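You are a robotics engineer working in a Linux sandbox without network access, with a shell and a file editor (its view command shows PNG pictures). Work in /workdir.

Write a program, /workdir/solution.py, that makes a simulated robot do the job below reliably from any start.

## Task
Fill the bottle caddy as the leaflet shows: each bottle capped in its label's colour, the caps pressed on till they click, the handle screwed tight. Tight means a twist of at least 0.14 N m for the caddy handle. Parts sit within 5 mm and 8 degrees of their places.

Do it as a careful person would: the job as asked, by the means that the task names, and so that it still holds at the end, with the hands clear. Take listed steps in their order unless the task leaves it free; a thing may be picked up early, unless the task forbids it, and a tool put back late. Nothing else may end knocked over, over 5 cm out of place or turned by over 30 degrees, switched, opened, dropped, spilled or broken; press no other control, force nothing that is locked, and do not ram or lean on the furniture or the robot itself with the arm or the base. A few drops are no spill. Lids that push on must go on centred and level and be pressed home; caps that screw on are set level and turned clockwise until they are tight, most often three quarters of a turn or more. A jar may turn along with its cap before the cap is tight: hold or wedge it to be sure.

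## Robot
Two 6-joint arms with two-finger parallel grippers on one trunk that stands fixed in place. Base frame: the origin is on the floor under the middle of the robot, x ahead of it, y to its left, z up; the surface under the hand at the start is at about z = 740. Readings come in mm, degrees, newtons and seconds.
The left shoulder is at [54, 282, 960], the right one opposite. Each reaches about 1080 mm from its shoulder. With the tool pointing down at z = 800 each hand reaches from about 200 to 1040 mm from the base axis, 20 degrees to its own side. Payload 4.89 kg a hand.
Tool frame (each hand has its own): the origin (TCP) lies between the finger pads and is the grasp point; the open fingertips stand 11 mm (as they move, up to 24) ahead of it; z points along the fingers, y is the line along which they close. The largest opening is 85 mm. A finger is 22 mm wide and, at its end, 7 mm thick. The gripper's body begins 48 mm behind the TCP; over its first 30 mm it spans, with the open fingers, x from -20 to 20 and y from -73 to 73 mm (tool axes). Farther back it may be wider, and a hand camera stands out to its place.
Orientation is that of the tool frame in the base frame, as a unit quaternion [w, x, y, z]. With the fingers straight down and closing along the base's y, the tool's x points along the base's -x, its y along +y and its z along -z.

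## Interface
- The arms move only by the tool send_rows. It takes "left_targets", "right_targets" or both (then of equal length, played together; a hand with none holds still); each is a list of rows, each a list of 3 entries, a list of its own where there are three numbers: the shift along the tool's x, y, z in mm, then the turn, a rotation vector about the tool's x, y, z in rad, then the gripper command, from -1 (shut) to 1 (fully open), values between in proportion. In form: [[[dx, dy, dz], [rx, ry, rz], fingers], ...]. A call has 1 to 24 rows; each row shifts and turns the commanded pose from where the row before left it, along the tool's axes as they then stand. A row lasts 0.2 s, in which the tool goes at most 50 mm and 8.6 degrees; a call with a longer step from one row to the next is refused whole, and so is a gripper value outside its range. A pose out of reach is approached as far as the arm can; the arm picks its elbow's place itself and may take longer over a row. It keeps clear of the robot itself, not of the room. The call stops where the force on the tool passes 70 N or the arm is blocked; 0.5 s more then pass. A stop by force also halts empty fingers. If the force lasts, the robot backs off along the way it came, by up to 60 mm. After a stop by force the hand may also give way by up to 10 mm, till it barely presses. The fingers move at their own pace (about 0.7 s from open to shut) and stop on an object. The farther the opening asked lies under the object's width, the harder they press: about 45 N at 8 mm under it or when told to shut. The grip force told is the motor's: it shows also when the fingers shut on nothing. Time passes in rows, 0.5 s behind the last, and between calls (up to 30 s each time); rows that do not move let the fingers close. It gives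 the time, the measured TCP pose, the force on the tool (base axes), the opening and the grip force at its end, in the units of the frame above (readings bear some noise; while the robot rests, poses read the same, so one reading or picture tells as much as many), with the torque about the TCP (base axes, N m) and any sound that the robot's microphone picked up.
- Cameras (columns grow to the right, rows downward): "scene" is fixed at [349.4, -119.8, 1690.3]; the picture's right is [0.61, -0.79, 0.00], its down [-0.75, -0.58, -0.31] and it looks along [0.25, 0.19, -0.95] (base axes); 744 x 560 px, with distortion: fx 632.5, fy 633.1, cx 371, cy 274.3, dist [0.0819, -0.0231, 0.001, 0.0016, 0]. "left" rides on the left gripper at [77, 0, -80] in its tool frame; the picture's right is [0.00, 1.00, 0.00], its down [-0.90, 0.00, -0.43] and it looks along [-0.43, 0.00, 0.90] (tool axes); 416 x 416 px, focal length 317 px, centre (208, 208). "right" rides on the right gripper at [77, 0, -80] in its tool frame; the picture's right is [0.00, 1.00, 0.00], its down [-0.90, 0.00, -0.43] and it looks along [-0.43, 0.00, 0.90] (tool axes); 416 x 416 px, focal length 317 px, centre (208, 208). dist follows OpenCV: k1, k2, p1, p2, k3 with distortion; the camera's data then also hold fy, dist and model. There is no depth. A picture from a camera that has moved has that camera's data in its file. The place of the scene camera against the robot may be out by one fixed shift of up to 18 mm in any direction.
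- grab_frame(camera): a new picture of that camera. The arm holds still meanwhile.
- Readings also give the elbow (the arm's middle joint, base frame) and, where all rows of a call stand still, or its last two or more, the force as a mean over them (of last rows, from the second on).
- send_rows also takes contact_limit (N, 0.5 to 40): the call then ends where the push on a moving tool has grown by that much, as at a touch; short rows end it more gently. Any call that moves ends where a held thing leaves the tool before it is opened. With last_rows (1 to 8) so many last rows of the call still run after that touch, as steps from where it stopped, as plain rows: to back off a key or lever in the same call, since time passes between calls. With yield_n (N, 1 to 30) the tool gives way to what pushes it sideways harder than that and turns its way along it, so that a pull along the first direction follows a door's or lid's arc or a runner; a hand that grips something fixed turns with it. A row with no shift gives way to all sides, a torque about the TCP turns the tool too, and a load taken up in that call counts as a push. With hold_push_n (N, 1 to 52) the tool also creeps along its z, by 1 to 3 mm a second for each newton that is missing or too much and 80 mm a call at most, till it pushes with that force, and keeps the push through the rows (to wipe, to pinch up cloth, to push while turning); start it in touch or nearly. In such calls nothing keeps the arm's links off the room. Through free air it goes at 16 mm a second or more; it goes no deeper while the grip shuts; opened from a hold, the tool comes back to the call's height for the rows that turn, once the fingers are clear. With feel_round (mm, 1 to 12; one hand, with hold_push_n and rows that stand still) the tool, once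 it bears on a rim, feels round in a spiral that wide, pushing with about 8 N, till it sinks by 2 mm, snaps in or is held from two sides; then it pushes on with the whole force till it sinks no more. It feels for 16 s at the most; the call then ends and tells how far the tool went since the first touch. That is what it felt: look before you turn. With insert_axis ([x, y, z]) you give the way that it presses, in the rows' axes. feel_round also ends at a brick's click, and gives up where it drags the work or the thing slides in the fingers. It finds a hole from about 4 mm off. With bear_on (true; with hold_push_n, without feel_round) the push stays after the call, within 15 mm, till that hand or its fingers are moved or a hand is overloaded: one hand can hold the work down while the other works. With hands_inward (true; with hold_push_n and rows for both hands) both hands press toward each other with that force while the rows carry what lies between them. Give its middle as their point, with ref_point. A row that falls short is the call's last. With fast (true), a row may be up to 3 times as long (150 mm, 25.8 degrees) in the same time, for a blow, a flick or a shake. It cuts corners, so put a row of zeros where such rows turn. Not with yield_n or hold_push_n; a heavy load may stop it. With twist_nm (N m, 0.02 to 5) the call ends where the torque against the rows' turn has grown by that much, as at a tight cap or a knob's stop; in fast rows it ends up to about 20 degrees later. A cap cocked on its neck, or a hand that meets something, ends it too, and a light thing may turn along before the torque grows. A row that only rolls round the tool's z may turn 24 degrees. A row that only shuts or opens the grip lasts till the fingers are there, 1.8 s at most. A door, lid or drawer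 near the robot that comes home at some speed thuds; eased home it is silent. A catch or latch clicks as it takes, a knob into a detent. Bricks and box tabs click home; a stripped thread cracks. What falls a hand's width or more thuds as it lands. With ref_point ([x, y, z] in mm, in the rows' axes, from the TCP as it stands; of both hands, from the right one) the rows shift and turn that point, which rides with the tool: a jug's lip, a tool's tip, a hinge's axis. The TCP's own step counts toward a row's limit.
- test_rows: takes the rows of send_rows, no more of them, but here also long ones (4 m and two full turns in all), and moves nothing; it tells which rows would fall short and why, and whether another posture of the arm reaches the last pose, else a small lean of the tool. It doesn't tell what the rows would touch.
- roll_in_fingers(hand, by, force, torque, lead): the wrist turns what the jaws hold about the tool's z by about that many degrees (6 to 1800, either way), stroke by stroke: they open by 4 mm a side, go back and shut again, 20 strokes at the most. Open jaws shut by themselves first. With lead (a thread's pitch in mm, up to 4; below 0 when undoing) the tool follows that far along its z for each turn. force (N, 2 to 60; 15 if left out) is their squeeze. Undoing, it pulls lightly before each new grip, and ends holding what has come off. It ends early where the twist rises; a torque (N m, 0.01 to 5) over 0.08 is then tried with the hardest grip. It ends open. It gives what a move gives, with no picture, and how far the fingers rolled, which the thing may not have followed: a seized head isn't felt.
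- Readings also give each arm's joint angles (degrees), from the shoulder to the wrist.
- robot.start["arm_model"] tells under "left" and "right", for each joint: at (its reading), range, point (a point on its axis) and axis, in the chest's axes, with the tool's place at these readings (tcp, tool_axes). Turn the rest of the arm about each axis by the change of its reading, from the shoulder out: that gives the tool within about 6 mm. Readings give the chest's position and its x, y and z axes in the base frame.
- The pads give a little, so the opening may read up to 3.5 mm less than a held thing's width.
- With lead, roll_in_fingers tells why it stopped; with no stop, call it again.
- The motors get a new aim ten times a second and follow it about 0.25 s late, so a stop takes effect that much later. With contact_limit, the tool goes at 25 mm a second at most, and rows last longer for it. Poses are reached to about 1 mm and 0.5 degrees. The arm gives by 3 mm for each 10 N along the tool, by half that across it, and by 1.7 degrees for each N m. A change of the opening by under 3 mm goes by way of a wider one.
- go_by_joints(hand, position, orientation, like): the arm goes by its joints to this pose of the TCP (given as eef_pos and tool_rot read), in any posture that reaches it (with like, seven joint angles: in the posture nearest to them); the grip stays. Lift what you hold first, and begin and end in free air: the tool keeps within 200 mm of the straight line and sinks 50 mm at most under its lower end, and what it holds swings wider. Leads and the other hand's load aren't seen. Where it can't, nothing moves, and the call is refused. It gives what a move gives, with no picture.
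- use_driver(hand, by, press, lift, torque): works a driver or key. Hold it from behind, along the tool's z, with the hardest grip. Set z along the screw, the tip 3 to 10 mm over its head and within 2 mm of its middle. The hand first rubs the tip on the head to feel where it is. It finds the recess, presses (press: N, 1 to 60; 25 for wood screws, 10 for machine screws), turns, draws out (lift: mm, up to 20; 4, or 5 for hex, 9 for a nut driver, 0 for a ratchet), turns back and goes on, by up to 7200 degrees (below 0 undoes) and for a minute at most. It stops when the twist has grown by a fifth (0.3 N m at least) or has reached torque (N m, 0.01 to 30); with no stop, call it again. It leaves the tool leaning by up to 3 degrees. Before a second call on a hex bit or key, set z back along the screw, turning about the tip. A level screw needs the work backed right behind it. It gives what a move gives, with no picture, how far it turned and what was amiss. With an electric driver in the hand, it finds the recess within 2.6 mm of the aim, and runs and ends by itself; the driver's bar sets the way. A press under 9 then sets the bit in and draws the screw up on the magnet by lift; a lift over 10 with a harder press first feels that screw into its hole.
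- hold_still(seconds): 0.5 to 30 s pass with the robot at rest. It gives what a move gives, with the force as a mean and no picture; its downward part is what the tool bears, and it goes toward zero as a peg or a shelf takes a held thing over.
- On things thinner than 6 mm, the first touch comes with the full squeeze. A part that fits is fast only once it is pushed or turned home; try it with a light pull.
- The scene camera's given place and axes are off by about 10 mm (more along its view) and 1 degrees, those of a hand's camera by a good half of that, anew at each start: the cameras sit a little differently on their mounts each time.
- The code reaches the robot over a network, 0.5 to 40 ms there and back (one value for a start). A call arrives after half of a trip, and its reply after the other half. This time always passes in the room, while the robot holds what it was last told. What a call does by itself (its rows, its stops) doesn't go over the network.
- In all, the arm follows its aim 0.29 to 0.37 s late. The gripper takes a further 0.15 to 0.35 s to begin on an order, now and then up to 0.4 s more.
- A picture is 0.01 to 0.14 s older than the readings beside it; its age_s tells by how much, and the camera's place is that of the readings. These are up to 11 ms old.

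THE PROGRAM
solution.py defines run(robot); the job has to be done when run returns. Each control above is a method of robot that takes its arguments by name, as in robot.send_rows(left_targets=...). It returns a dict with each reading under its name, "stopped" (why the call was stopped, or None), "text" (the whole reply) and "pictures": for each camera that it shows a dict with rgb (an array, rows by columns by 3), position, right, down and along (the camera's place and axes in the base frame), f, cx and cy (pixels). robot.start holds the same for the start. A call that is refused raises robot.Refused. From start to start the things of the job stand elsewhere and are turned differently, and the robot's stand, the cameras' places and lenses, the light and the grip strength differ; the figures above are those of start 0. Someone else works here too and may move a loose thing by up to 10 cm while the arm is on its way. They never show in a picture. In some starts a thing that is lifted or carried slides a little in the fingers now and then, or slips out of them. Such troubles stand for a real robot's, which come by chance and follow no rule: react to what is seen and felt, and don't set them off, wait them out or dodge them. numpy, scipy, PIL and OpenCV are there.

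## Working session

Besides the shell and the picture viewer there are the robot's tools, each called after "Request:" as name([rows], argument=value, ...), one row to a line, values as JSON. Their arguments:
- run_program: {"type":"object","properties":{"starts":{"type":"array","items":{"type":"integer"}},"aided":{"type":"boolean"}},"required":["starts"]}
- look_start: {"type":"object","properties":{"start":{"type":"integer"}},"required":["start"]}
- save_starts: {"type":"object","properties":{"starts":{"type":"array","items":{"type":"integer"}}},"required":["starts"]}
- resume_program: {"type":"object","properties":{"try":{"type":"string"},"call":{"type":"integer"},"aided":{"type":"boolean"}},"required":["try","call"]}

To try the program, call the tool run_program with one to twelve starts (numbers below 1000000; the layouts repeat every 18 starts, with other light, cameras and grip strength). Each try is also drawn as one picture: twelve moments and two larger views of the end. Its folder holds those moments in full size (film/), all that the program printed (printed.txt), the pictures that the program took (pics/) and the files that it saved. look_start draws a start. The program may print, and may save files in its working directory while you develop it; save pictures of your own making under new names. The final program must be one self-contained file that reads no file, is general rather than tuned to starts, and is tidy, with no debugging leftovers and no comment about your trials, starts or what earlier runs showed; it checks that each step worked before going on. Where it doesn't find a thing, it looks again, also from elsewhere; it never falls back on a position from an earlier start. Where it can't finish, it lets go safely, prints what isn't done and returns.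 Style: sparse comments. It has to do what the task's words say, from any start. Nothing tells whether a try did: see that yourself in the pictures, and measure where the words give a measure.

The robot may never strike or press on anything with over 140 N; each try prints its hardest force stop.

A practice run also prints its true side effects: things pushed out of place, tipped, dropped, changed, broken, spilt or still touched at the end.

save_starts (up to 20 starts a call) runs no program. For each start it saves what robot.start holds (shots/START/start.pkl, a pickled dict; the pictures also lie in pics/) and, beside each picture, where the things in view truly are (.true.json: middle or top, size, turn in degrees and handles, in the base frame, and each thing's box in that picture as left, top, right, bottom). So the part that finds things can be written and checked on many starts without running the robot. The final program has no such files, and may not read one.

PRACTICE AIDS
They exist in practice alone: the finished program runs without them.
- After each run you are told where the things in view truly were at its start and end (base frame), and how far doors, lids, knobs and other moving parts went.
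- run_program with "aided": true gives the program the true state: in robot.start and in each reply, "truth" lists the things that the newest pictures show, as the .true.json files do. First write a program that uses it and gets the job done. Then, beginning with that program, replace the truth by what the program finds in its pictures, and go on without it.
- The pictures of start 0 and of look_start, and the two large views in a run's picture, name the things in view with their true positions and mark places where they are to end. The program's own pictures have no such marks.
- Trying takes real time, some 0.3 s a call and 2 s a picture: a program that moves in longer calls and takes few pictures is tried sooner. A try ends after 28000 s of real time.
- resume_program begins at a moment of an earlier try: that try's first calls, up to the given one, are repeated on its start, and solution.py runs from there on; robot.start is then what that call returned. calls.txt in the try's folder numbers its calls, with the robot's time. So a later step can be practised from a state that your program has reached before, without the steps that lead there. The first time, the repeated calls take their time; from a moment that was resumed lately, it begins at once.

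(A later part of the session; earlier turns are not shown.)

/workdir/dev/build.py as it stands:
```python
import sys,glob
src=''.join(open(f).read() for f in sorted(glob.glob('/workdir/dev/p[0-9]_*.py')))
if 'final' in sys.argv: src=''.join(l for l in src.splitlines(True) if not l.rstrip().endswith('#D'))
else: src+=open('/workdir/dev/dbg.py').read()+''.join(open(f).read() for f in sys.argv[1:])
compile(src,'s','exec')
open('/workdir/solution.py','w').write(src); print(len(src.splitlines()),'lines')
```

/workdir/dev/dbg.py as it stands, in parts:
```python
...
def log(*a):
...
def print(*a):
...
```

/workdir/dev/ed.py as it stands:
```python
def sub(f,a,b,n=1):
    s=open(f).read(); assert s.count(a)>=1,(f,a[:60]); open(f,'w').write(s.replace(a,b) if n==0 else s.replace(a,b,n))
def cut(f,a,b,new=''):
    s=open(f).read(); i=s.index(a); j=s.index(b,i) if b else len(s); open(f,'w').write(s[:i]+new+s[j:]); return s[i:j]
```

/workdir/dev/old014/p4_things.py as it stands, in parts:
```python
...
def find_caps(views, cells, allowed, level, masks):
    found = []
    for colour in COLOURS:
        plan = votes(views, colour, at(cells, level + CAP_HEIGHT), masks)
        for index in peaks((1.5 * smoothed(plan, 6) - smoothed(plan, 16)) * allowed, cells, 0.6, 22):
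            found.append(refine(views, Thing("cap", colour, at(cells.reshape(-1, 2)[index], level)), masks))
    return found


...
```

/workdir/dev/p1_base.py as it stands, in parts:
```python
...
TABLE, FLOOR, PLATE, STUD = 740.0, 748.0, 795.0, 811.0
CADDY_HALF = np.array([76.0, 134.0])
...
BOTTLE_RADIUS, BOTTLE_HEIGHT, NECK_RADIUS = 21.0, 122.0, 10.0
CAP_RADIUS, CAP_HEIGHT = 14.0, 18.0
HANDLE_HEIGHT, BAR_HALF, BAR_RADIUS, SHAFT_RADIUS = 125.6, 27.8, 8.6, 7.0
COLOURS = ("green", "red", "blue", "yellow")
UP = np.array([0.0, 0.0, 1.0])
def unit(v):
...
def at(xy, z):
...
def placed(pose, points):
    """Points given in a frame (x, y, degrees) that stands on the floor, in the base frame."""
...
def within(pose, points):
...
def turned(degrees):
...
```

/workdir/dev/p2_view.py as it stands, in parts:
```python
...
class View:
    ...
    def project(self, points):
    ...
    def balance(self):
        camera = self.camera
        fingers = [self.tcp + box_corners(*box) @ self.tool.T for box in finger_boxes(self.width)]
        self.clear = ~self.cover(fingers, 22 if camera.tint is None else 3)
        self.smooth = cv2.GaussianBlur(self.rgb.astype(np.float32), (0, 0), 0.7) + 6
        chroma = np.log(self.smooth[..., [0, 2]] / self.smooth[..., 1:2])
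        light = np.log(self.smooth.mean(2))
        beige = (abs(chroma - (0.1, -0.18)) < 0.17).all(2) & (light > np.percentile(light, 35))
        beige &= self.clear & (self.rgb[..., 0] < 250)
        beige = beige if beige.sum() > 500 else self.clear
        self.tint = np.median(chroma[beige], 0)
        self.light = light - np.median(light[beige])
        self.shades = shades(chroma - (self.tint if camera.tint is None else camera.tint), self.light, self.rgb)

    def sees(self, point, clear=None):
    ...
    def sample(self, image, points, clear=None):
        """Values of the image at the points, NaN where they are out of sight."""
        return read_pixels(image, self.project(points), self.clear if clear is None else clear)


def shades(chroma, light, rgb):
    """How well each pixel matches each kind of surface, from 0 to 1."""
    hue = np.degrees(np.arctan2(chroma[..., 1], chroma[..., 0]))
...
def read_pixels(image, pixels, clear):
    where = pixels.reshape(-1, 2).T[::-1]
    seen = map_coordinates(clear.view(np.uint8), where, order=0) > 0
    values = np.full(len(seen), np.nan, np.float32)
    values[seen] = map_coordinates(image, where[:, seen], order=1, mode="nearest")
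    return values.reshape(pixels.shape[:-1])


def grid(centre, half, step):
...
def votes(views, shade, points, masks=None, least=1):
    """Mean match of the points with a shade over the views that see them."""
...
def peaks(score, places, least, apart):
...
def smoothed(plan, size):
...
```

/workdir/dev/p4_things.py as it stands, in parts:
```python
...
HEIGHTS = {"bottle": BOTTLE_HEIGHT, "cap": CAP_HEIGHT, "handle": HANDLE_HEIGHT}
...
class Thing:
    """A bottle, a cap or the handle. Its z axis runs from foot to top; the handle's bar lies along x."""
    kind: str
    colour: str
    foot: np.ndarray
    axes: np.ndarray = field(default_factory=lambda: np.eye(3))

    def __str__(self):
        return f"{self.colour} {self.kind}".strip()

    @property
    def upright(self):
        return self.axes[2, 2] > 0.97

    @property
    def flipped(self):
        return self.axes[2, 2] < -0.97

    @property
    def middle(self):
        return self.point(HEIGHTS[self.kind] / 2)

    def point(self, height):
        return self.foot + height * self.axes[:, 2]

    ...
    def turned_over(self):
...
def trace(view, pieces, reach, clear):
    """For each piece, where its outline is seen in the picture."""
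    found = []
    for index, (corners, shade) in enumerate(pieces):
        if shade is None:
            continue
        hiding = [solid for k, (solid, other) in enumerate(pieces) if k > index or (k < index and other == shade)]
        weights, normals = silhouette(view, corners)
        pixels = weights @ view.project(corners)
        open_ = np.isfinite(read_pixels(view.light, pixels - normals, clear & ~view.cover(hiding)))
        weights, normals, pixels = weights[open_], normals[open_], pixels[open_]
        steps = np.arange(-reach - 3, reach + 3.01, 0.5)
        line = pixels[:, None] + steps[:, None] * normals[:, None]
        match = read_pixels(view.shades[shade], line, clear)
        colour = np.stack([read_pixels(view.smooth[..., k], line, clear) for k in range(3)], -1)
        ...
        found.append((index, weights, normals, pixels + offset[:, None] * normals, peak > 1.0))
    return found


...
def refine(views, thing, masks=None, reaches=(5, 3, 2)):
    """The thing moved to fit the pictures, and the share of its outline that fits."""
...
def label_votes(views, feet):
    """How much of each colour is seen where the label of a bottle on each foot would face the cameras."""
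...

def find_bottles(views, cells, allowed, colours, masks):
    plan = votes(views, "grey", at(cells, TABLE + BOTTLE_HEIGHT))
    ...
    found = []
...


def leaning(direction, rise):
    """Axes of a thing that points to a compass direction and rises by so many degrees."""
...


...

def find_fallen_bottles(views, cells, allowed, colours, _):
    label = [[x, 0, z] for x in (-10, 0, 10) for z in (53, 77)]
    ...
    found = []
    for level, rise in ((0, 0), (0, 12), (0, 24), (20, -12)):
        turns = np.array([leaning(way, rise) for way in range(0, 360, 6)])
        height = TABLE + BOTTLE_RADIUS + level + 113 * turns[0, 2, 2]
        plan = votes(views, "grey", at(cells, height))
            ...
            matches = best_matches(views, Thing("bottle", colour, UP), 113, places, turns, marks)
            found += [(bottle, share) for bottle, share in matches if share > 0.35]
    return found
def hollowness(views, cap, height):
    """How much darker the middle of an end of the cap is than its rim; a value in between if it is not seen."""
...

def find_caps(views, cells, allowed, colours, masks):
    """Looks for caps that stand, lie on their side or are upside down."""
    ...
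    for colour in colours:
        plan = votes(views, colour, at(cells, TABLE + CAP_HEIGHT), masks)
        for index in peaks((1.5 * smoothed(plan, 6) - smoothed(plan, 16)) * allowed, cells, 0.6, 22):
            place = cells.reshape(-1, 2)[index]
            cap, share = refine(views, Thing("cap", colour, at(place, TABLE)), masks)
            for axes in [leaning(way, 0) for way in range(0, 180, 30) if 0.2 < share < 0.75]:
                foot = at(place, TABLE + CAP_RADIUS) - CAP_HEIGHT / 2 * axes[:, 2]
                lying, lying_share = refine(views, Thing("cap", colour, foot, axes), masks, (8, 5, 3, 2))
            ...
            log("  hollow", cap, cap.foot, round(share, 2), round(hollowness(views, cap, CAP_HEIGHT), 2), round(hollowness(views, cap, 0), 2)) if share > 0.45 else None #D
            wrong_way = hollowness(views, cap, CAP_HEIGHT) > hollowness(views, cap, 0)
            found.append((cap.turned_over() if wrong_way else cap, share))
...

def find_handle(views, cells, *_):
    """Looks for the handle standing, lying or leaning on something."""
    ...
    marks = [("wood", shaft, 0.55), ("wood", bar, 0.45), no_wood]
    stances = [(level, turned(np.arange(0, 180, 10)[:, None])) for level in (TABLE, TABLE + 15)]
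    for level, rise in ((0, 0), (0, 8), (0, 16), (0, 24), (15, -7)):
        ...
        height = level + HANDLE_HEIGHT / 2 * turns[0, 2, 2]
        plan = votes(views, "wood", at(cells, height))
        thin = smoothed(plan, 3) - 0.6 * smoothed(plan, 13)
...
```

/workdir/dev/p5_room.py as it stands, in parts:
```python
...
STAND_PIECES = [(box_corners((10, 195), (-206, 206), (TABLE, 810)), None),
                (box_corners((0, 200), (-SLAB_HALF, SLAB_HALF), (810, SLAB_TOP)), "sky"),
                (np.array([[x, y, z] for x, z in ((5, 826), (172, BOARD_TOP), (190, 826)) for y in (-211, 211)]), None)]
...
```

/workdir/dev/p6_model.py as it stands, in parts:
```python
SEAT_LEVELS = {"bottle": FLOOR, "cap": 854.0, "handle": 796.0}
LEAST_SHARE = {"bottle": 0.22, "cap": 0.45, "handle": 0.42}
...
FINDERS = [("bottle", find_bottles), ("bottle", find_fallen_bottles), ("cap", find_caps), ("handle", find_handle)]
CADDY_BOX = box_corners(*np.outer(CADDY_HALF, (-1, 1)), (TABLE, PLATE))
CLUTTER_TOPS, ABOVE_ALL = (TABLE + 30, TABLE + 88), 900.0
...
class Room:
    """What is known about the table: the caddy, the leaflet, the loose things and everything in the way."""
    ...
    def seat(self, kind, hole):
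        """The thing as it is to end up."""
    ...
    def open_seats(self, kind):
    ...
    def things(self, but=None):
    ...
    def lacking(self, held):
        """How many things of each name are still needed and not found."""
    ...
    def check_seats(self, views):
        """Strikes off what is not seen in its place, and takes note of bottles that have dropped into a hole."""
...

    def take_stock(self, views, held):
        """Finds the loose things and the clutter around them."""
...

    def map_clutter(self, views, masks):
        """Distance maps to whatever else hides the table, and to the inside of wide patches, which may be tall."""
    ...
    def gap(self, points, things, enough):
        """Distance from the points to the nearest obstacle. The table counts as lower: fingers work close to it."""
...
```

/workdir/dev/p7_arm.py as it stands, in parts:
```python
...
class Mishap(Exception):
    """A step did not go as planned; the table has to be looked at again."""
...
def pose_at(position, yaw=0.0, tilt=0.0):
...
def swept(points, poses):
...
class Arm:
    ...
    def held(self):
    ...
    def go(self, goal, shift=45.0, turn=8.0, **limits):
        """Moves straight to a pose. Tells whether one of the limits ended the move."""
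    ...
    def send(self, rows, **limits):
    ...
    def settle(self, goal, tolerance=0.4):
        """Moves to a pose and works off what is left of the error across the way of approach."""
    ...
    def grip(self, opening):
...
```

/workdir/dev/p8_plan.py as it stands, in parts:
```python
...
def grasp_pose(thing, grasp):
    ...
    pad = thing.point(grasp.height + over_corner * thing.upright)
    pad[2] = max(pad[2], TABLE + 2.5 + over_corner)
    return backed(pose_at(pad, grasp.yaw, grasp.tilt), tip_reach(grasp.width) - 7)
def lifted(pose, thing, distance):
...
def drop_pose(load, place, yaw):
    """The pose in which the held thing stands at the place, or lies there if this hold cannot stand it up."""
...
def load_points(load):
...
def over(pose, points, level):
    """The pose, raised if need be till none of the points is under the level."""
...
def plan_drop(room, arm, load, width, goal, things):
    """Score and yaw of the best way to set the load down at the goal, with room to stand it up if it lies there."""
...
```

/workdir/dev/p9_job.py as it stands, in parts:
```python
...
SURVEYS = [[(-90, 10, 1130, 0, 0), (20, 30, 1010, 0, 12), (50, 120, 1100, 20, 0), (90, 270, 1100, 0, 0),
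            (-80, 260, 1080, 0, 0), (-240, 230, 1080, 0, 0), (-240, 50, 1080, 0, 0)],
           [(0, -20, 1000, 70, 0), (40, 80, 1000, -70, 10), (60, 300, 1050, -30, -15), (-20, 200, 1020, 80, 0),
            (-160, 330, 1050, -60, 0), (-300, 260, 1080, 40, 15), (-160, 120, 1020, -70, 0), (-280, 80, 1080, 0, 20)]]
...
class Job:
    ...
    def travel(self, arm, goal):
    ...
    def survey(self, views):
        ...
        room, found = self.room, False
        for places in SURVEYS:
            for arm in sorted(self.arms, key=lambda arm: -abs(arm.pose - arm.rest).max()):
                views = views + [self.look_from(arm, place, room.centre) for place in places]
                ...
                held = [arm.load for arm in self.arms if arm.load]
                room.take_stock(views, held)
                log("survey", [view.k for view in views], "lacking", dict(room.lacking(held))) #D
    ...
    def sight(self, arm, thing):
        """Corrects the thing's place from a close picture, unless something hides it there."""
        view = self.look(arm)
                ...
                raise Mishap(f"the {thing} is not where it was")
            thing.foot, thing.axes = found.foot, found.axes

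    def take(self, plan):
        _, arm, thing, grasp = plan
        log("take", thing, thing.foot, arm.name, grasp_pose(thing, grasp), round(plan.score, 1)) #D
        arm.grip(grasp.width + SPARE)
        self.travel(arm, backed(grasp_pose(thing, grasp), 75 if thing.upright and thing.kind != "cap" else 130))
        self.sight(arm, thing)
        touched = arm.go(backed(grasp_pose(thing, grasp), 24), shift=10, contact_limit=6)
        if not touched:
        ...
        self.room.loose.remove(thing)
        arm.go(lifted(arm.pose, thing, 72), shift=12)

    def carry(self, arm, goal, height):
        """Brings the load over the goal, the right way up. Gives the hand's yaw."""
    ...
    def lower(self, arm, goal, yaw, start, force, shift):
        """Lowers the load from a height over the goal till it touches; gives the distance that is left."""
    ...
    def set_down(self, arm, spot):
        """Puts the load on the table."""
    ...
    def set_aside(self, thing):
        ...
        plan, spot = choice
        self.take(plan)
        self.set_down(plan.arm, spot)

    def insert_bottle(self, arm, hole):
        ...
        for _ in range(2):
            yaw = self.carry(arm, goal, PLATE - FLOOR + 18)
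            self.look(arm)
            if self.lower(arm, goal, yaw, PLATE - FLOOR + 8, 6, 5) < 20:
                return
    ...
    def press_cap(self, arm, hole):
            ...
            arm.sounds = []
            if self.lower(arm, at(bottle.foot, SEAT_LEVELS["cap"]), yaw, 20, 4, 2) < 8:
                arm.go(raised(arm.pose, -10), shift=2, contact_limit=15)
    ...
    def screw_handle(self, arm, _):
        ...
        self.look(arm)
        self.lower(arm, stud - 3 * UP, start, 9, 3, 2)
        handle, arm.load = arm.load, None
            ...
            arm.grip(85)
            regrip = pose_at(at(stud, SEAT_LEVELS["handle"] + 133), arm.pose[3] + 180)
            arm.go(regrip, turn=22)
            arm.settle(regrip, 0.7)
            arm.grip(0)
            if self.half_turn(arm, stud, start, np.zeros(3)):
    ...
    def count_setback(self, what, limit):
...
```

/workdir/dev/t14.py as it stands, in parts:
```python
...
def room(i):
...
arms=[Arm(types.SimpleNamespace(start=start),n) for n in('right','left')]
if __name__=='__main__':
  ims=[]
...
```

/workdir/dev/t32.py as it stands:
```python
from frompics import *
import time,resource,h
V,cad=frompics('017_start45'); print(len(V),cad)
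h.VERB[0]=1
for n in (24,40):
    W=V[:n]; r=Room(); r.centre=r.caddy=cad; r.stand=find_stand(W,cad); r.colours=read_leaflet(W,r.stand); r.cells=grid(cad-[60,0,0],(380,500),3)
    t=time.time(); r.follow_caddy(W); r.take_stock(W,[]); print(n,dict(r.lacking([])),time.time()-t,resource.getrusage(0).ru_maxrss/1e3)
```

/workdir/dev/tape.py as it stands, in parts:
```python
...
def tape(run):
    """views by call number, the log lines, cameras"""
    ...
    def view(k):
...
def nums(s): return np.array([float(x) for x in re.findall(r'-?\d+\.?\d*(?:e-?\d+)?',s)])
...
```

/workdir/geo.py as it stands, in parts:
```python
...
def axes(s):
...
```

View /workdir/runs/017_start52/film.png

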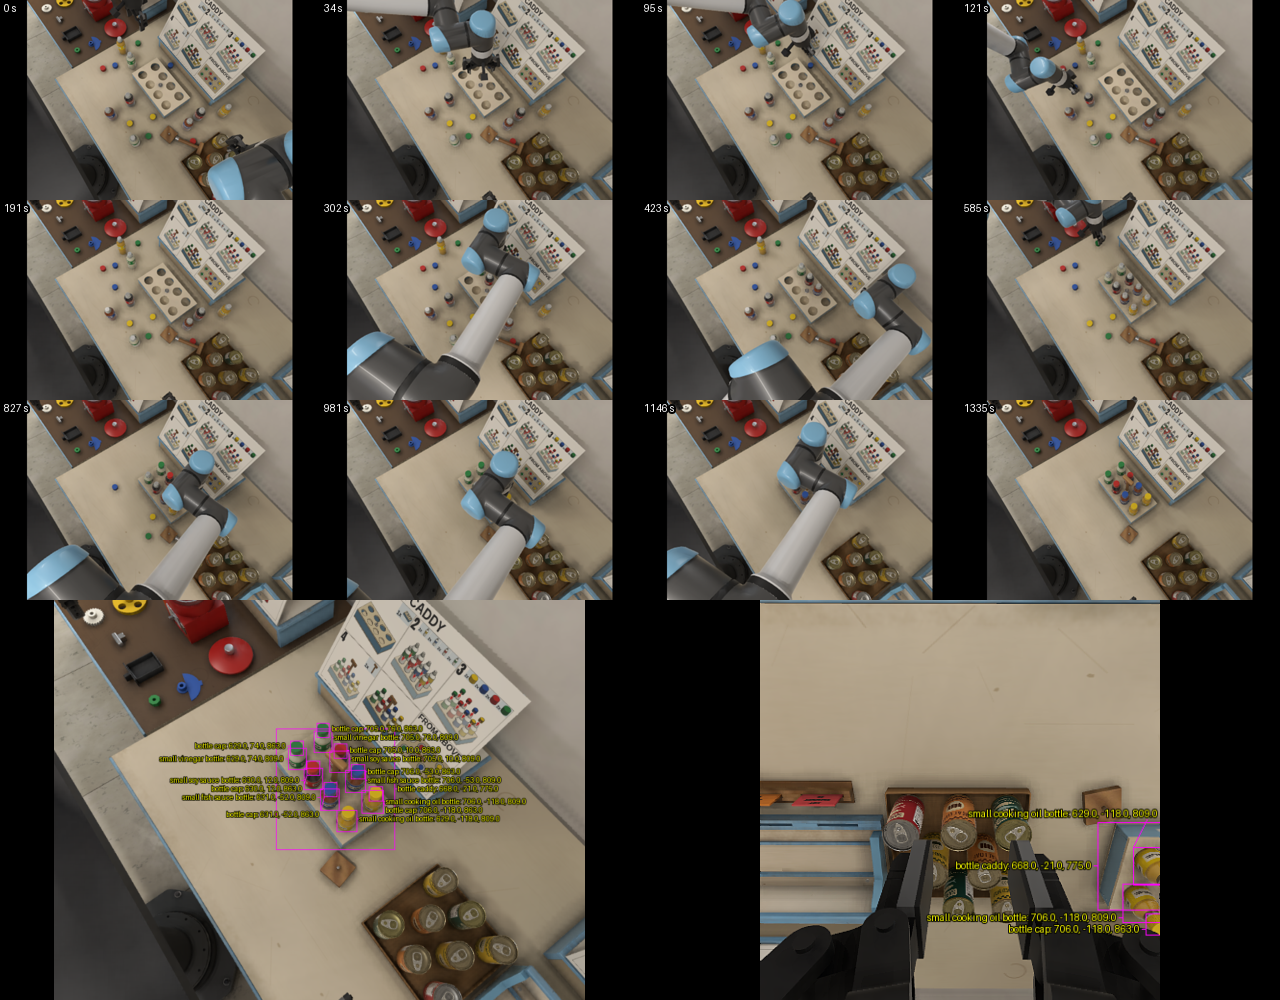

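```bash
cd /workdir/dev; mkdir -p old017; cp p*.py old017/; cat > e1.py <<'E'
from ed import *
import re
# memory
sub('p2_view.py','''        self.shades = shades(chroma - (self.tint if camera.tint is None else camera.tint), self.light, self.rgb)
''','''        matches = shades(chroma - (self.tint if camera.tint is None else camera.tint), self.light, self.rgb)
        self.shades = {shade: (255 * match).round().astype(np.uint8) for shade, match in matches.items()}
''')
sub('p2_view.py','''        return read_pixels(image, self.project(points), self.clear if clear is None else clear)
''','''        return read_pixels(image, self.project(points), self.clear if clear is None else clear)

    def match(self, shade, points, clear=None):
        return self.sample(self.shades[shade], points, clear) / 255
''')
sub('p2_view.py','where[:, seen], order=1, mode="nearest")','where[:, seen], np.float32, order=1, mode="nearest")')
for f in('p2_view.py','p4_things.py','p5_room.py'):
    s=open(f).read(); s=re.sub(r'view\.sample\(view\.shades\[(.*?)\], ',r'view.match(\1, ',s); open(f,'w').write(s)
sub('p4_things.py','read_pixels(view.shades[shade], line, clear)','read_pixels(view.shades[shade], line, clear) / 255')
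# finders with a level
cut('p4_things.py','def find_bottles(','def leaning(','''def find_bottles(views, cells, level, allowed, colours, masks):
    plan = votes(views, "grey", at(cells, level + BOTTLE_HEIGHT))
    necks = (1.3 * smoothed(plan, 4) - smoothed(plan, 16)) * allowed
    feet, necks = at(cells[necks > 0.3], level), necks[necks > 0.3]
    labels = label_votes(views, feet)
    bottles = [Thing("bottle", COLOURS[labels[index].argmax()], feet[index])
               for index in peaks(necks * labels.max(1), feet, 0.08, 25)]
    return [refine(views, bottle, None if level == TABLE else masks) for bottle in bottles if bottle.colour in colours]


''')
sub('p4_things.py','def find_fallen_bottles(views, cells, allowed, colours, _):','def find_fallen_bottles(views, cells, level, allowed, colours, _):')
sub('p4_things.py','''    for level, rise in ((0, 0), (0, 12), (0, 24), (20, -12)):''','''    for lift, rise, doubt in ((0, 0, 0), (0, 12, 0.03), (0, 24, 0.03), (20, -12, 0.03)):''')
sub('p4_things.py','height = TABLE + BOTTLE_RADIUS + level + 113','height = level + BOTTLE_RADIUS + lift + 113')
sub('p4_things.py','found += [(bottle, share) for bottle, share in matches','found += [(bottle, share - doubt) for bottle, share in matches')
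sub('p4_things.py','def find_caps(views, cells, allowed, colours, masks):','''def wrong_way_up(views, cap):
    return hollowness(views, cap, CAP_HEIGHT) > hollowness(views, cap, 0)


def find_caps(views, cells, level, allowed, colours, masks):''')
sub('p4_things.py','at(cells, TABLE + CAP_HEIGHT), masks)','at(cells, level + CAP_HEIGHT), masks)')
sub('p4_things.py','Thing("cap", colour, at(place, TABLE))','Thing("cap", colour, at(place, level))')
sub('p4_things.py','at(place, TABLE + CAP_RADIUS)','at(place, level + CAP_RADIUS)')
cut('p4_things.py','            wrong_way = ','    return found','''            found.append((cap.turned_over() if wrong_way_up(views, cap) else cap, share))
''')
sub('p4_things.py','def find_handle(views, cells, *_):','def find_handle(views, cells, level, *_):')
cut('p4_things.py','    stances = [(level, turned','        plan = votes(views, "wood"','''    stances = [(lift, turned(np.arange(0, 180, 10)[:, None])) for lift in (0, 15)]
    for lift, rise in ((0, 0), (0, 8), (0, 16), (0, 24), (15, -7)):
        stances.append((BAR_RADIUS + lift, np.array([leaning(way, rise) for way in range(0, 360, 6)])))
    found = []
    for lift, turns in stances:
        height = level + lift + HANDLE_HEIGHT / 2 * turns[0, 2, 2]
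''')
cut('p5_room.py','    def take_stock(','    def map_clutter(','''    def take_stock(self, views, held, caution):
        """Finds the loose things, on the table or else on the caddy's plate, and the clutter around them."""
        self.loose = []
        self.check_seats(views)
        caddy = [placed(self.caddy, CADDY_BOX)]
        off_caddy = (abs(within(self.caddy, at(self.cells, 0))[..., :2]) - CADDY_HALF).max(-1)
        on_table = (smoothed(votes(views, "table", at(self.cells, TABLE)), 24) > 0.25) & (off_caddy > 8)
        for level, allowed, hiding in ((TABLE, on_table, caddy), (PLATE, off_caddy < 40, [])):
            for kind, find in FINDERS:
                colours = {name.rpartition(" ")[0] for name in self.lacking(held) if name.endswith(kind)}
                if colours:
                    masks = self.masks(views, self.things(), hiding)
                    found = find(views, self.cells, level, allowed, sorted(colours), masks)
                    log(*[f"  cand {thing} {thing.foot} {thing.axes[:, 2]} {share:.2f}\\n" for thing, share in found if share > 0.15]) #D
                    self.admit(found, LEAST_SHARE[kind] + caution, held)
        stand = [placed(self.stand, corners) for corners, _ in STAND_PIECES]
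        self.map_clutter(views, self.masks(views, self.things(), caddy + stand))

    def admit(self, candidates, least, held):
        for thing, share in sorted(candidates, key=lambda candidate: -candidate[1]):
            apart = all(np.linalg.norm(thing.middle - other.middle) > 18 for other in self.things())
            if share > least and apart and self.lacking(held)[str(thing)] and self.supports(thing):
                self.loose.append(thing)

    def supports(self, thing):
        """Whether there is something under the thing for it to rest on."""
        return thing.ground == TABLE or (abs(within(self.caddy, thing.middle)[:2]) < CADDY_HALF + 5).all()

''')
sub('p4_things.py','''    def point(self, height):''','''    @property
    def ground(self):
        return PLATE if min(self.foot[2], self.point(HEIGHTS[self.kind])[2]) > PLATE - 10 else TABLE

    def point(self, height):''')
sub('p8_plan.py','max(pad[2], TABLE + 2.5 + over_corner)','max(pad[2], thing.ground + 2.5 + over_corner)')
sub('p9_job.py','        for places in SURVEYS:\n','        for places, caution in zip(SURVEYS, (0.08, 0.0)):\n')
sub('p9_job.py','room.take_stock(views, held)','room.take_stock(views, held, caution)')
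# cap check
sub('p9_job.py','''            thing.foot, thing.axes = found.foot, found.axes

    def take(self, plan):
''','''            thing.foot, thing.axes = found.foot, found.axes
        return view if share > 0.6 else None

    def take(self, plan):
        """Grips and lifts a thing, unless it proves to be a cap that is the other way up. Tells whether it did."""
''')
sub('p9_job.py','''        """Corrects the thing's place from a close picture, unless something hides it there."""''','''        """Corrects the thing's place from a close picture, unless it is hidden. Gives the picture if it is clear."""''')
sub('p9_job.py','''        self.sight(arm, thing)
        touched = arm.go(backed''','''        view = self.sight(arm, thing)
        if view and thing.kind == "cap" and wrong_way_up([view], thing):
            self.count_setback(f"it is not clear which way up the {thing} is", 6)
            self.room.loose[self.room.loose.index(thing)] = thing.turned_over()
            log("  other way up") #D
            return False
        touched = arm.go(backed''')
sub('p9_job.py','''        arm.go(lifted(arm.pose, thing, 72), shift=12)
''','''        arm.go(lifted(arm.pose, thing, 72), shift=12)
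        return True
''')
sub('p9_job.py','''        self.take(plan)
        self.set_down(plan.arm, spot)''','''        if self.take(plan):
            self.set_down(plan.arm, spot)''')
sub('p9_job.py','''        self.take(plan)
        {"bottle"''','''        if not self.take(plan):
            return
        {"bottle"''')
# start heights
sub('p9_job.py','PLATE - FLOOR + 18)','PLATE - FLOOR + 22)')
sub('p9_job.py','PLATE - FLOOR + 8, 6, 5)','PLATE - FLOOR + 14, 6, 5)')
sub('p9_job.py','SEAT_LEVELS["cap"]), yaw, 20, 4, 2)','SEAT_LEVELS["cap"]), yaw, 28, 4, 2)')
sub('p9_job.py','self.lower(arm, stud - 3 * UP, start, 9, 3, 2)','self.lower(arm, stud - 3 * UP, start, 19, 3, 2)')
sub('p9_job.py','''            regrip = pose_at(at(stud, SEAT_LEVELS["handle"] + 133), arm.pose[3] + 180)
            arm.go(regrip, turn=22)
            arm.settle(regrip, 0.7)
''','''            arm.send([[[0, 0, 0], [0, 0, np.radians(-20)]]] * 9)
            arm.settle(pose_at(at(stud, SEAT_LEVELS["handle"] + 133), start), 0.7)
''')
E
python3 e1.py; grep -n "shades\[" p*.py; grep -n "take handle" -A42 ../runs/017_start38/log.txt | tail -28 | cut -c1-130
```

```text
p2_view.py:79:        return self.sample(self.shades[shade], points, clear) / 255
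p4_things.py:108:        match = read_pixels(view.shades[shade], line, clear) / 255
p6_model.py:119:        seen = [view.sample(view.shades["table"], at(self.cells, TABLE + 6), mask) for view, mask in zip(views, masks)]
592-    # 429
593-    r 774.8 [ 593.8 -142.9  874.   -67.7    0.     0. ] F [0.2, 0.1, -0.3] T [-0.02, -0.01, -0.01] w 16.8   
594-    r 777.0 [ 592.3 -142.   945.8  -67.7    0.     0. ] F [0.2, -0.4, 0.0] T [-0.01, 0.0, -0.01] w 16.8   
595-    r 778.6 [ 590.9 -143.6 1035.4  -67.7    0.     0. ] F [0.7, 0.0, 0.6] T [-0.01, 0.04, -0.05] w 16.8   
596-    r 781.5 [ 617.2  132.  1036.2   -0.3   -0.1    0. ] F [0.4, 0.3, -0.7] T [-0.01, 0.02, -0.01] w 16.8   
597-    r 782.6 [ 614.5  130.  1014.2    0.2   -0.1    0.2] F [-0.2, -0.5, -1.5] T [0.0, 0.01, 0.01] w 16.8   
598-    pic 434
599-    r 786.8 [613.5 132.4 947.8  96.9   0.1   0.1] F [-0.9, 1.3, -0.5] T [0.0, -0.02, 0.03] w 16.8   
600-    r 789.5 [613.9 132.7 936.7  96.8   0.1   0.3] F [-0.7, -0.6, 0.5] T [0.0, 0.15, 0.01] w 16.8 {'contact_limit': 3}  
601-    r 792.0 [614.7 131.8 935.9  36.5  -0.3  -0.3] F [0.1, 0.1, 2.1] T [-0.03, 0.03, 0.05] w 16.8 {'hold_push_n': 5, 'twist_nm'
602-    r 794.5 [614.6 130.1 935.6 -23.1  -0.2   0. ] F [2.8, -1.3, 4.1] T [-0.25, -0.05, 0.02] w 16.8 {'hold_push_n': 5, 'twist_n
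603-    # 439
604-    r 797.0 [613.5 129.4 935.4 -83.4  -0.1   0.2] F [-0.9, -2.2, 3.5] T [-0.27, 0.01, 0.04] w 16.8 {'hold_push_n': 5, 'twist_n
605-    r 798.2 [613.5 129.4 935.4 -83.4  -0.1   0.2] F [-0.5, -3.1, 3.9] T [-0.27, -0.07, 0.06] w 16.8   
606-    r 799.4 [613.5 129.4 935.4 -83.4  -0.    0.2] F [0.6, -2.9, 3.6] T [-0.25, -0.09, 0.04] w 16.8   
607-    r 800.6 [613.4 129.5 935.4 -83.4  -0.1   0.2] F [2.0, -3.9, 1.7] T [-0.25, -0.12, 0.04] w 16.8   
608-    r 801.7 [613.4 129.4 935.4 -83.4  -0.    0.2] F [2.5, -4.5, -0.3] T [-0.15, -0.13, 0.03] w 16.8   
609-    r 802.8 [613.4 129.3 935.4 -83.4  -0.    0.2] F [1.3, -3.0, -0.7] T [-0.16, -0.16, -0.01] w 16.8   
610-    r 803.9 [613.3 129.2 935.4 -83.4   0.2   0.2] F [4.1, -1.2, -3.6] T [-0.13, -0.14, 0.04] w 16.8   
611-    r 806.5 [613.3 129.3 935.4 -83.4   0.1   0.1] F [0.0, -0.4, -0.1] T [-0.02, 0.04, 0.02] w 85.2   
612-    r 809.2 [612.6 131.5 929.5  96.6   0.1   0.4] F [0.8, 0.3, 0.1] T [0.01, -0.03, 0.0] w 85.2   
613-    r 810.3 [613.2 132.1 928.3  96.6  -0.1  -0.1] F [-0.5, 0.1, -0.5] T [-0.01, 0.0, 0.0] w 85.2   
614-    # 449
615-    r 811.6 [614.1 130.6 929.   96.6  -0.1  -0.1] F [0.3, 0.1, 0.2] T [-0.01, 0.0, 0.01] w 85.2   
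616-    r 812.8 [613.7 131.5 929.1  96.6  -0.1  -0.1] F [0.3, 0.0, -0.2] T [-0.01, 0.03, -0.01] w 85.2   
617-    r 814.7 [613.4 131.5 929.   96.6  -0.2  -0. ] F [-1.0, -0.2, 0.6] T [-0.03, 0.09, -0.03] w 16.7   
618-    r 817.2 [613.8 131.1 928.8  36.6  -0.3   0. ] F [1.0, 2.4, 5.4] T [-0.07, 0.12, 0.03] w 16.7 {'hold_push_n': 5, 'twist_nm'
619-    r 819.7 [614.2 130.7 928.6 -23.1  -0.1   0. ] F [-0.3, -0.1, 5.4] T [0.11, -0.13, 0.01] w 16.7 {'hold_push_n': 5, 'twist_nTraceback (most recent call last):
  File "/workdir/dev/e1.py", line 52, in <module>
    cut('p5_room.py','    def take_stock(','    def map_clutter(','''    def take_stock(self, views, held, caution):
    ~~~^^^^^^^^^^^^^^^^^^^^^^^^^^^^^^^^^^^^^^^^^^^^^^^^^^^^^^^^^^^^^^^^^^^^^^^^^^^^^^^^^^^^^^^^^^^^^^^^^^^^^^^^^^^^^
            """Finds the loose things, on the table or else on the caddy's plate, and the clutter around them."""
            ^^^^^^^^^^^^^^^^^^^^^^^^^^^^^^^^^^^^^^^^^^^^^^^^^^^^^^^^^^^^^^^^^^^^^^^^^^^^^^^^^^^^^^^^^^^^^^^^^^^^^
    ...<25 lines>...
    
    
    ''')
    ^^^^
  File "/workdir/dev/ed.py", line 4, in cut
    s=open(f).read(); i=s.index(a); j=s.index(b,i) if b else len(s); open(f,'w').write(s[:i]+new+s[j:]); return s[i:j]
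                        ~~~~~~~^^^
ValueError: substring not found
```

```bash
cd /workdir/dev; cp old017/p*.py .; sed -i "s/'p5_room.py'/'p6_model.py'/g; s/133), start), 0.7)/133), arm.pose[3]), 0.7)/" e1.py; python3 e1.py; grep -n "shades\[" p*.py; sed -i 's/r.take_stock(W,\[\])/r.take_stock(W,[],.08)/' t32.py;  OMP_NUM_THREADS=1 timeout 500 python3 t32.py 2>&1 | grep -v "seat\|hollow" | cut -c1-200 | grep -v "^$" | awk '!/cand/ || $NF>0.2' | head -40;
```

```text
p2_view.py:79:        return self.sample(self.shades[shade], points, clear) / 255
p4_things.py:112:        match = read_pixels(view.shades[shade], line, clear) / 255
39 [620.85 107.55  -1.09]
caddy [(array([620.33, 107.96,  -1.13]), np.float64(0.5715448257154483)), (array([620.33, 107.96,  -1.13]), np.float64(0.5716804557168046))]
  cand yellow bottle [794.4  366.56 740.  ] [0. 0. 1.] 0.60
   cand yellow bottle [642.58 -89.85 740.  ] [0. 0. 1.] 0.62
   cand red bottle [ 687.07 -158.96  740.  ] [0. 0. 1.] 0.50
   cand red bottle [899.89 591.   740.  ] [0. 0. 1.] 0.27
   cand red bottle [521.46 364.35 740.  ] [0. 0. 1.] 0.58
   cand green bottle [467.22 127.97 740.  ] [0. 0. 1.] 0.38
   cand green bottle [ 383.55 -131.76  740.  ] [0. 0. 1.] 0.37
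   cand blue bottle [449.1   -8.52 740.  ] [0. 0. 1.] 0.42
  cand blue cap [ 380.03 -200.04  740.  ] [0. 0. 1.] 0.95
   cand blue cap [467.96  47.06 740.  ] [0. 0. 1.] 0.96
   cand green cap [672.64 293.24 740.  ] [0. 0. 1.] 0.69
   cand green cap [595.56 323.82 740.  ] [0. 0. 1.] 1.00
   cand red cap [463.56 209.83 740.  ] [0. 0. 1.] 0.86
   cand red cap [863.44 599.85 754.  ] [-0.92 -0.39 -0.  ] 0.33
   cand red cap [ 859.08 -199.14  740.  ] [0. 0. 1.] 0.67
   cand red cap [853.69 596.17 754.  ] [-0.91 -0.42 -0.  ] 0.22
   cand yellow cap [342.67 118.22 740.  ] [0. 0. 1.] 0.64
   cand yellow cap [536.92 281.34 740.  ] [0. 0. 1.] 0.68
   cand handle [ 486.25 -222.19  748.6 ] [-0.42 -0.91  0.  ] 0.68
   cand handle [ 485.56 -389.43  748.6 ] [-0.01  1.   -0.06] 0.25
   cand handle [ 487.55 -217.03  748.6 ] [-0.43 -0.89  0.14] 0.35
   cand handle [ 491.24 -218.48  748.6 ] [-0.56 -0.78  0.28] 0.24
   cand handle [ 484.44 -221.89  763.6 ] [-0.4  -0.91 -0.12] 0.54
24 {'blue bottle': 1} 23.48145627975464 355.468
caddy [(array([620.32, 107.92,  -1.21]), np.float64(0.557609710550887)), (array([620.32, 107.92,  -1.21]), np.float64(0.5575163398692811))]
  cand yellow bottle [794.6  366.63 740.  ] [0. 0. 1.] 0.66
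   cand yellow bottle [642.43 -89.83 740.  ] [0. 0. 1.] 0.64
   cand red bottle [ 686.73 -159.19  740.  ] [0. 0. 1.] 0.51
   cand red bottle [521.54 364.66 740.  ] [0. 0. 1.] 0.64
   cand red bottle [899.89 591.   740.  ] [0. 0. 1.] 0.27
   cand green bottle [466.22 128.97 740.  ] [0. 0. 1.] 0.46
   cand blue bottle [448.49  -8.4  740.  ] [0. 0. 1.] 0.49
   cand blue bottle [360.84 338.21 740.  ] [0. 0. 1.] 0.53
   cand green bottle [ 383.16 -131.7   740.  ] [0. 0. 1.] 0.36
  cand blue cap [ 379.68 -200.35  740.  ] [0. 0. 1.] 0.89
   cand blue cap [468.02  47.01 740.  ] [0. 0. 1.] 0.95
   cand green cap [672.77 293.13 740.  ] [0. 0. 1.] 0.84
   cand green cap [595.54 323.91 740.  ] [0. 0. 1.] 0.97
```

```bash
cd /workdir/dev; cat > t35.py <<'E'
from tape import *
import time,h
def surveys(run):
    view,L,T,cad=tape(run); st=[l for l in L if l.startswith('stand')][-1]; done=set()
    for l in L:
        w=l.split()
        if l.startswith('caddy'): done=set(); cads=nums(l.replace('float64',''))
        if l.startswith('  seat') and w[3]=='True': done.add((w[1],None if w[2]=='None' else int(w[2])))
        if l.startswith('survey'):
            r=Room(); r.centre=cad; r.caddy=cads[:3] if cads[3]>cads[7] else cads[4:7]; r.stand=nums(st)[:3]; r.colours=re.findall(r"'(\w+)'",st); r.cells=grid(cad-[60,0,0],(380,500),3); r.done=set(done)
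            yield r,[view(int(k)) for k in nums(l[:l.index(']')])]
if __name__=='__main__':
  for run in sys.argv[1:]:
    for r,V in list(surveys(run))[:3]:
        r.take_stock(V,[],.08); off=(abs(within(r.caddy,at(r.cells,0))[...,:2])-CADDY_HALF).max(-1); o=[]; t=time.time()
        for kind,find in FINDERS:
            if not r.open_seats(kind): continue
            F=[(t,s) for t,s in find(V,r.cells,PLATE,off<40,list(COLOURS),r.masks(V,r.things())) if r.supports(t) and all(np.linalg.norm(t.middle-x.middle)>18 for x in r.things())]
            if F: t_,s=max(F,key=lambda f:f[1]); o.append(f'{find.__name__} {t_} {within(r.caddy,t_.foot).round()} {t_.axes[2,2]:.1f} {s:.2f}')
        print(run[-2:],len(r.done),dict(r.lacking([])),o,round(time.time()-t))
E
export OMP_NUM_THREADS=1; (timeout 570 python3 t35.py 017_start26 017_start33 017_start35 017_start52 > o1/a.txt 2>&1 &) ; timeout 570 python3 t35.py 017_start37 017_start36 017_start43 017_start47 > o1/b.txt 2>&1; sleep 5; cat o1/a.txt o1/b.txt
```

```text
26 0 {'green bottle': 1} [] 10
26 17 {} [] 0
33 0 {} [] 11
33 17 {} [] 0
35 0 {} [] 16
35 17 {} [] 0
52 0 {} [] 9
52 0 {} [] 7
52 2 {} [] 10
37 0 {} [] 10
37 6 {} ['find_handle handle [-165. -328.  819.] -0.3 0.18'] 9
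37 17 {} [] 0
36 0 {'green bottle': 1} [] 14
36 14 {'handle': 1} [] 7
36 15 {'blue cap': 1} [] 7
43 0 {} [] 10
47 0 {'blue bottle': 1} [] 10
47 0 {} [] 10
47 17 {} [] 0
```

```bash
cd /workdir/dev; cat > exp3.py <<'E'

import random
plain_fit_bottle, plain_fit_cap = Job.insert_bottle, Job.press_cap
COUNT, RNG = Counter(), random.Random()
def dropping(kind, plain, height):
    def wrapped(job, arm, hole):
        if not COUNT:
            RNG.seed(int(job.room.caddy[0] * 100)); COUNT["bottle"], COUNT["cap"] = RNG.randint(1, 6), RNG.randint(1, 6)
        COUNT[kind] -= 1
        if COUNT[kind] == 0:
            goal = job.room.seat(kind, hole).foot
            yaw = plan_drop(job.room, arm, arm.load, arm.span, goal, job.room.things())[1]
            goal = goal + RNG.uniform(30, 70) * unit(at(arm.pose[:3] - goal, 0))
            pose = drop_pose(arm.load, goal + height * UP, yaw)
            if job.room.gap(swept(load_points(arm.load), pose), job.room.things(), 15) < 8:
                pose = over(pose, load_points(arm.load), ABOVE_ALL)
            job.travel(arm, pose)
            print("exp drop", arm.load, within(job.room.caddy, arm.held().foot))
            arm.grip(60)
            raise Mishap("exp " + kind)
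        plain(job, arm, hole)
    return wrapped
Job.insert_bottle, Job.press_cap = dropping("bottle", plain_fit_bottle, 69), dropping("cap", plain_fit_cap, 68)
E
python3 build.py exp3.py
```

```text
1525 lines
```

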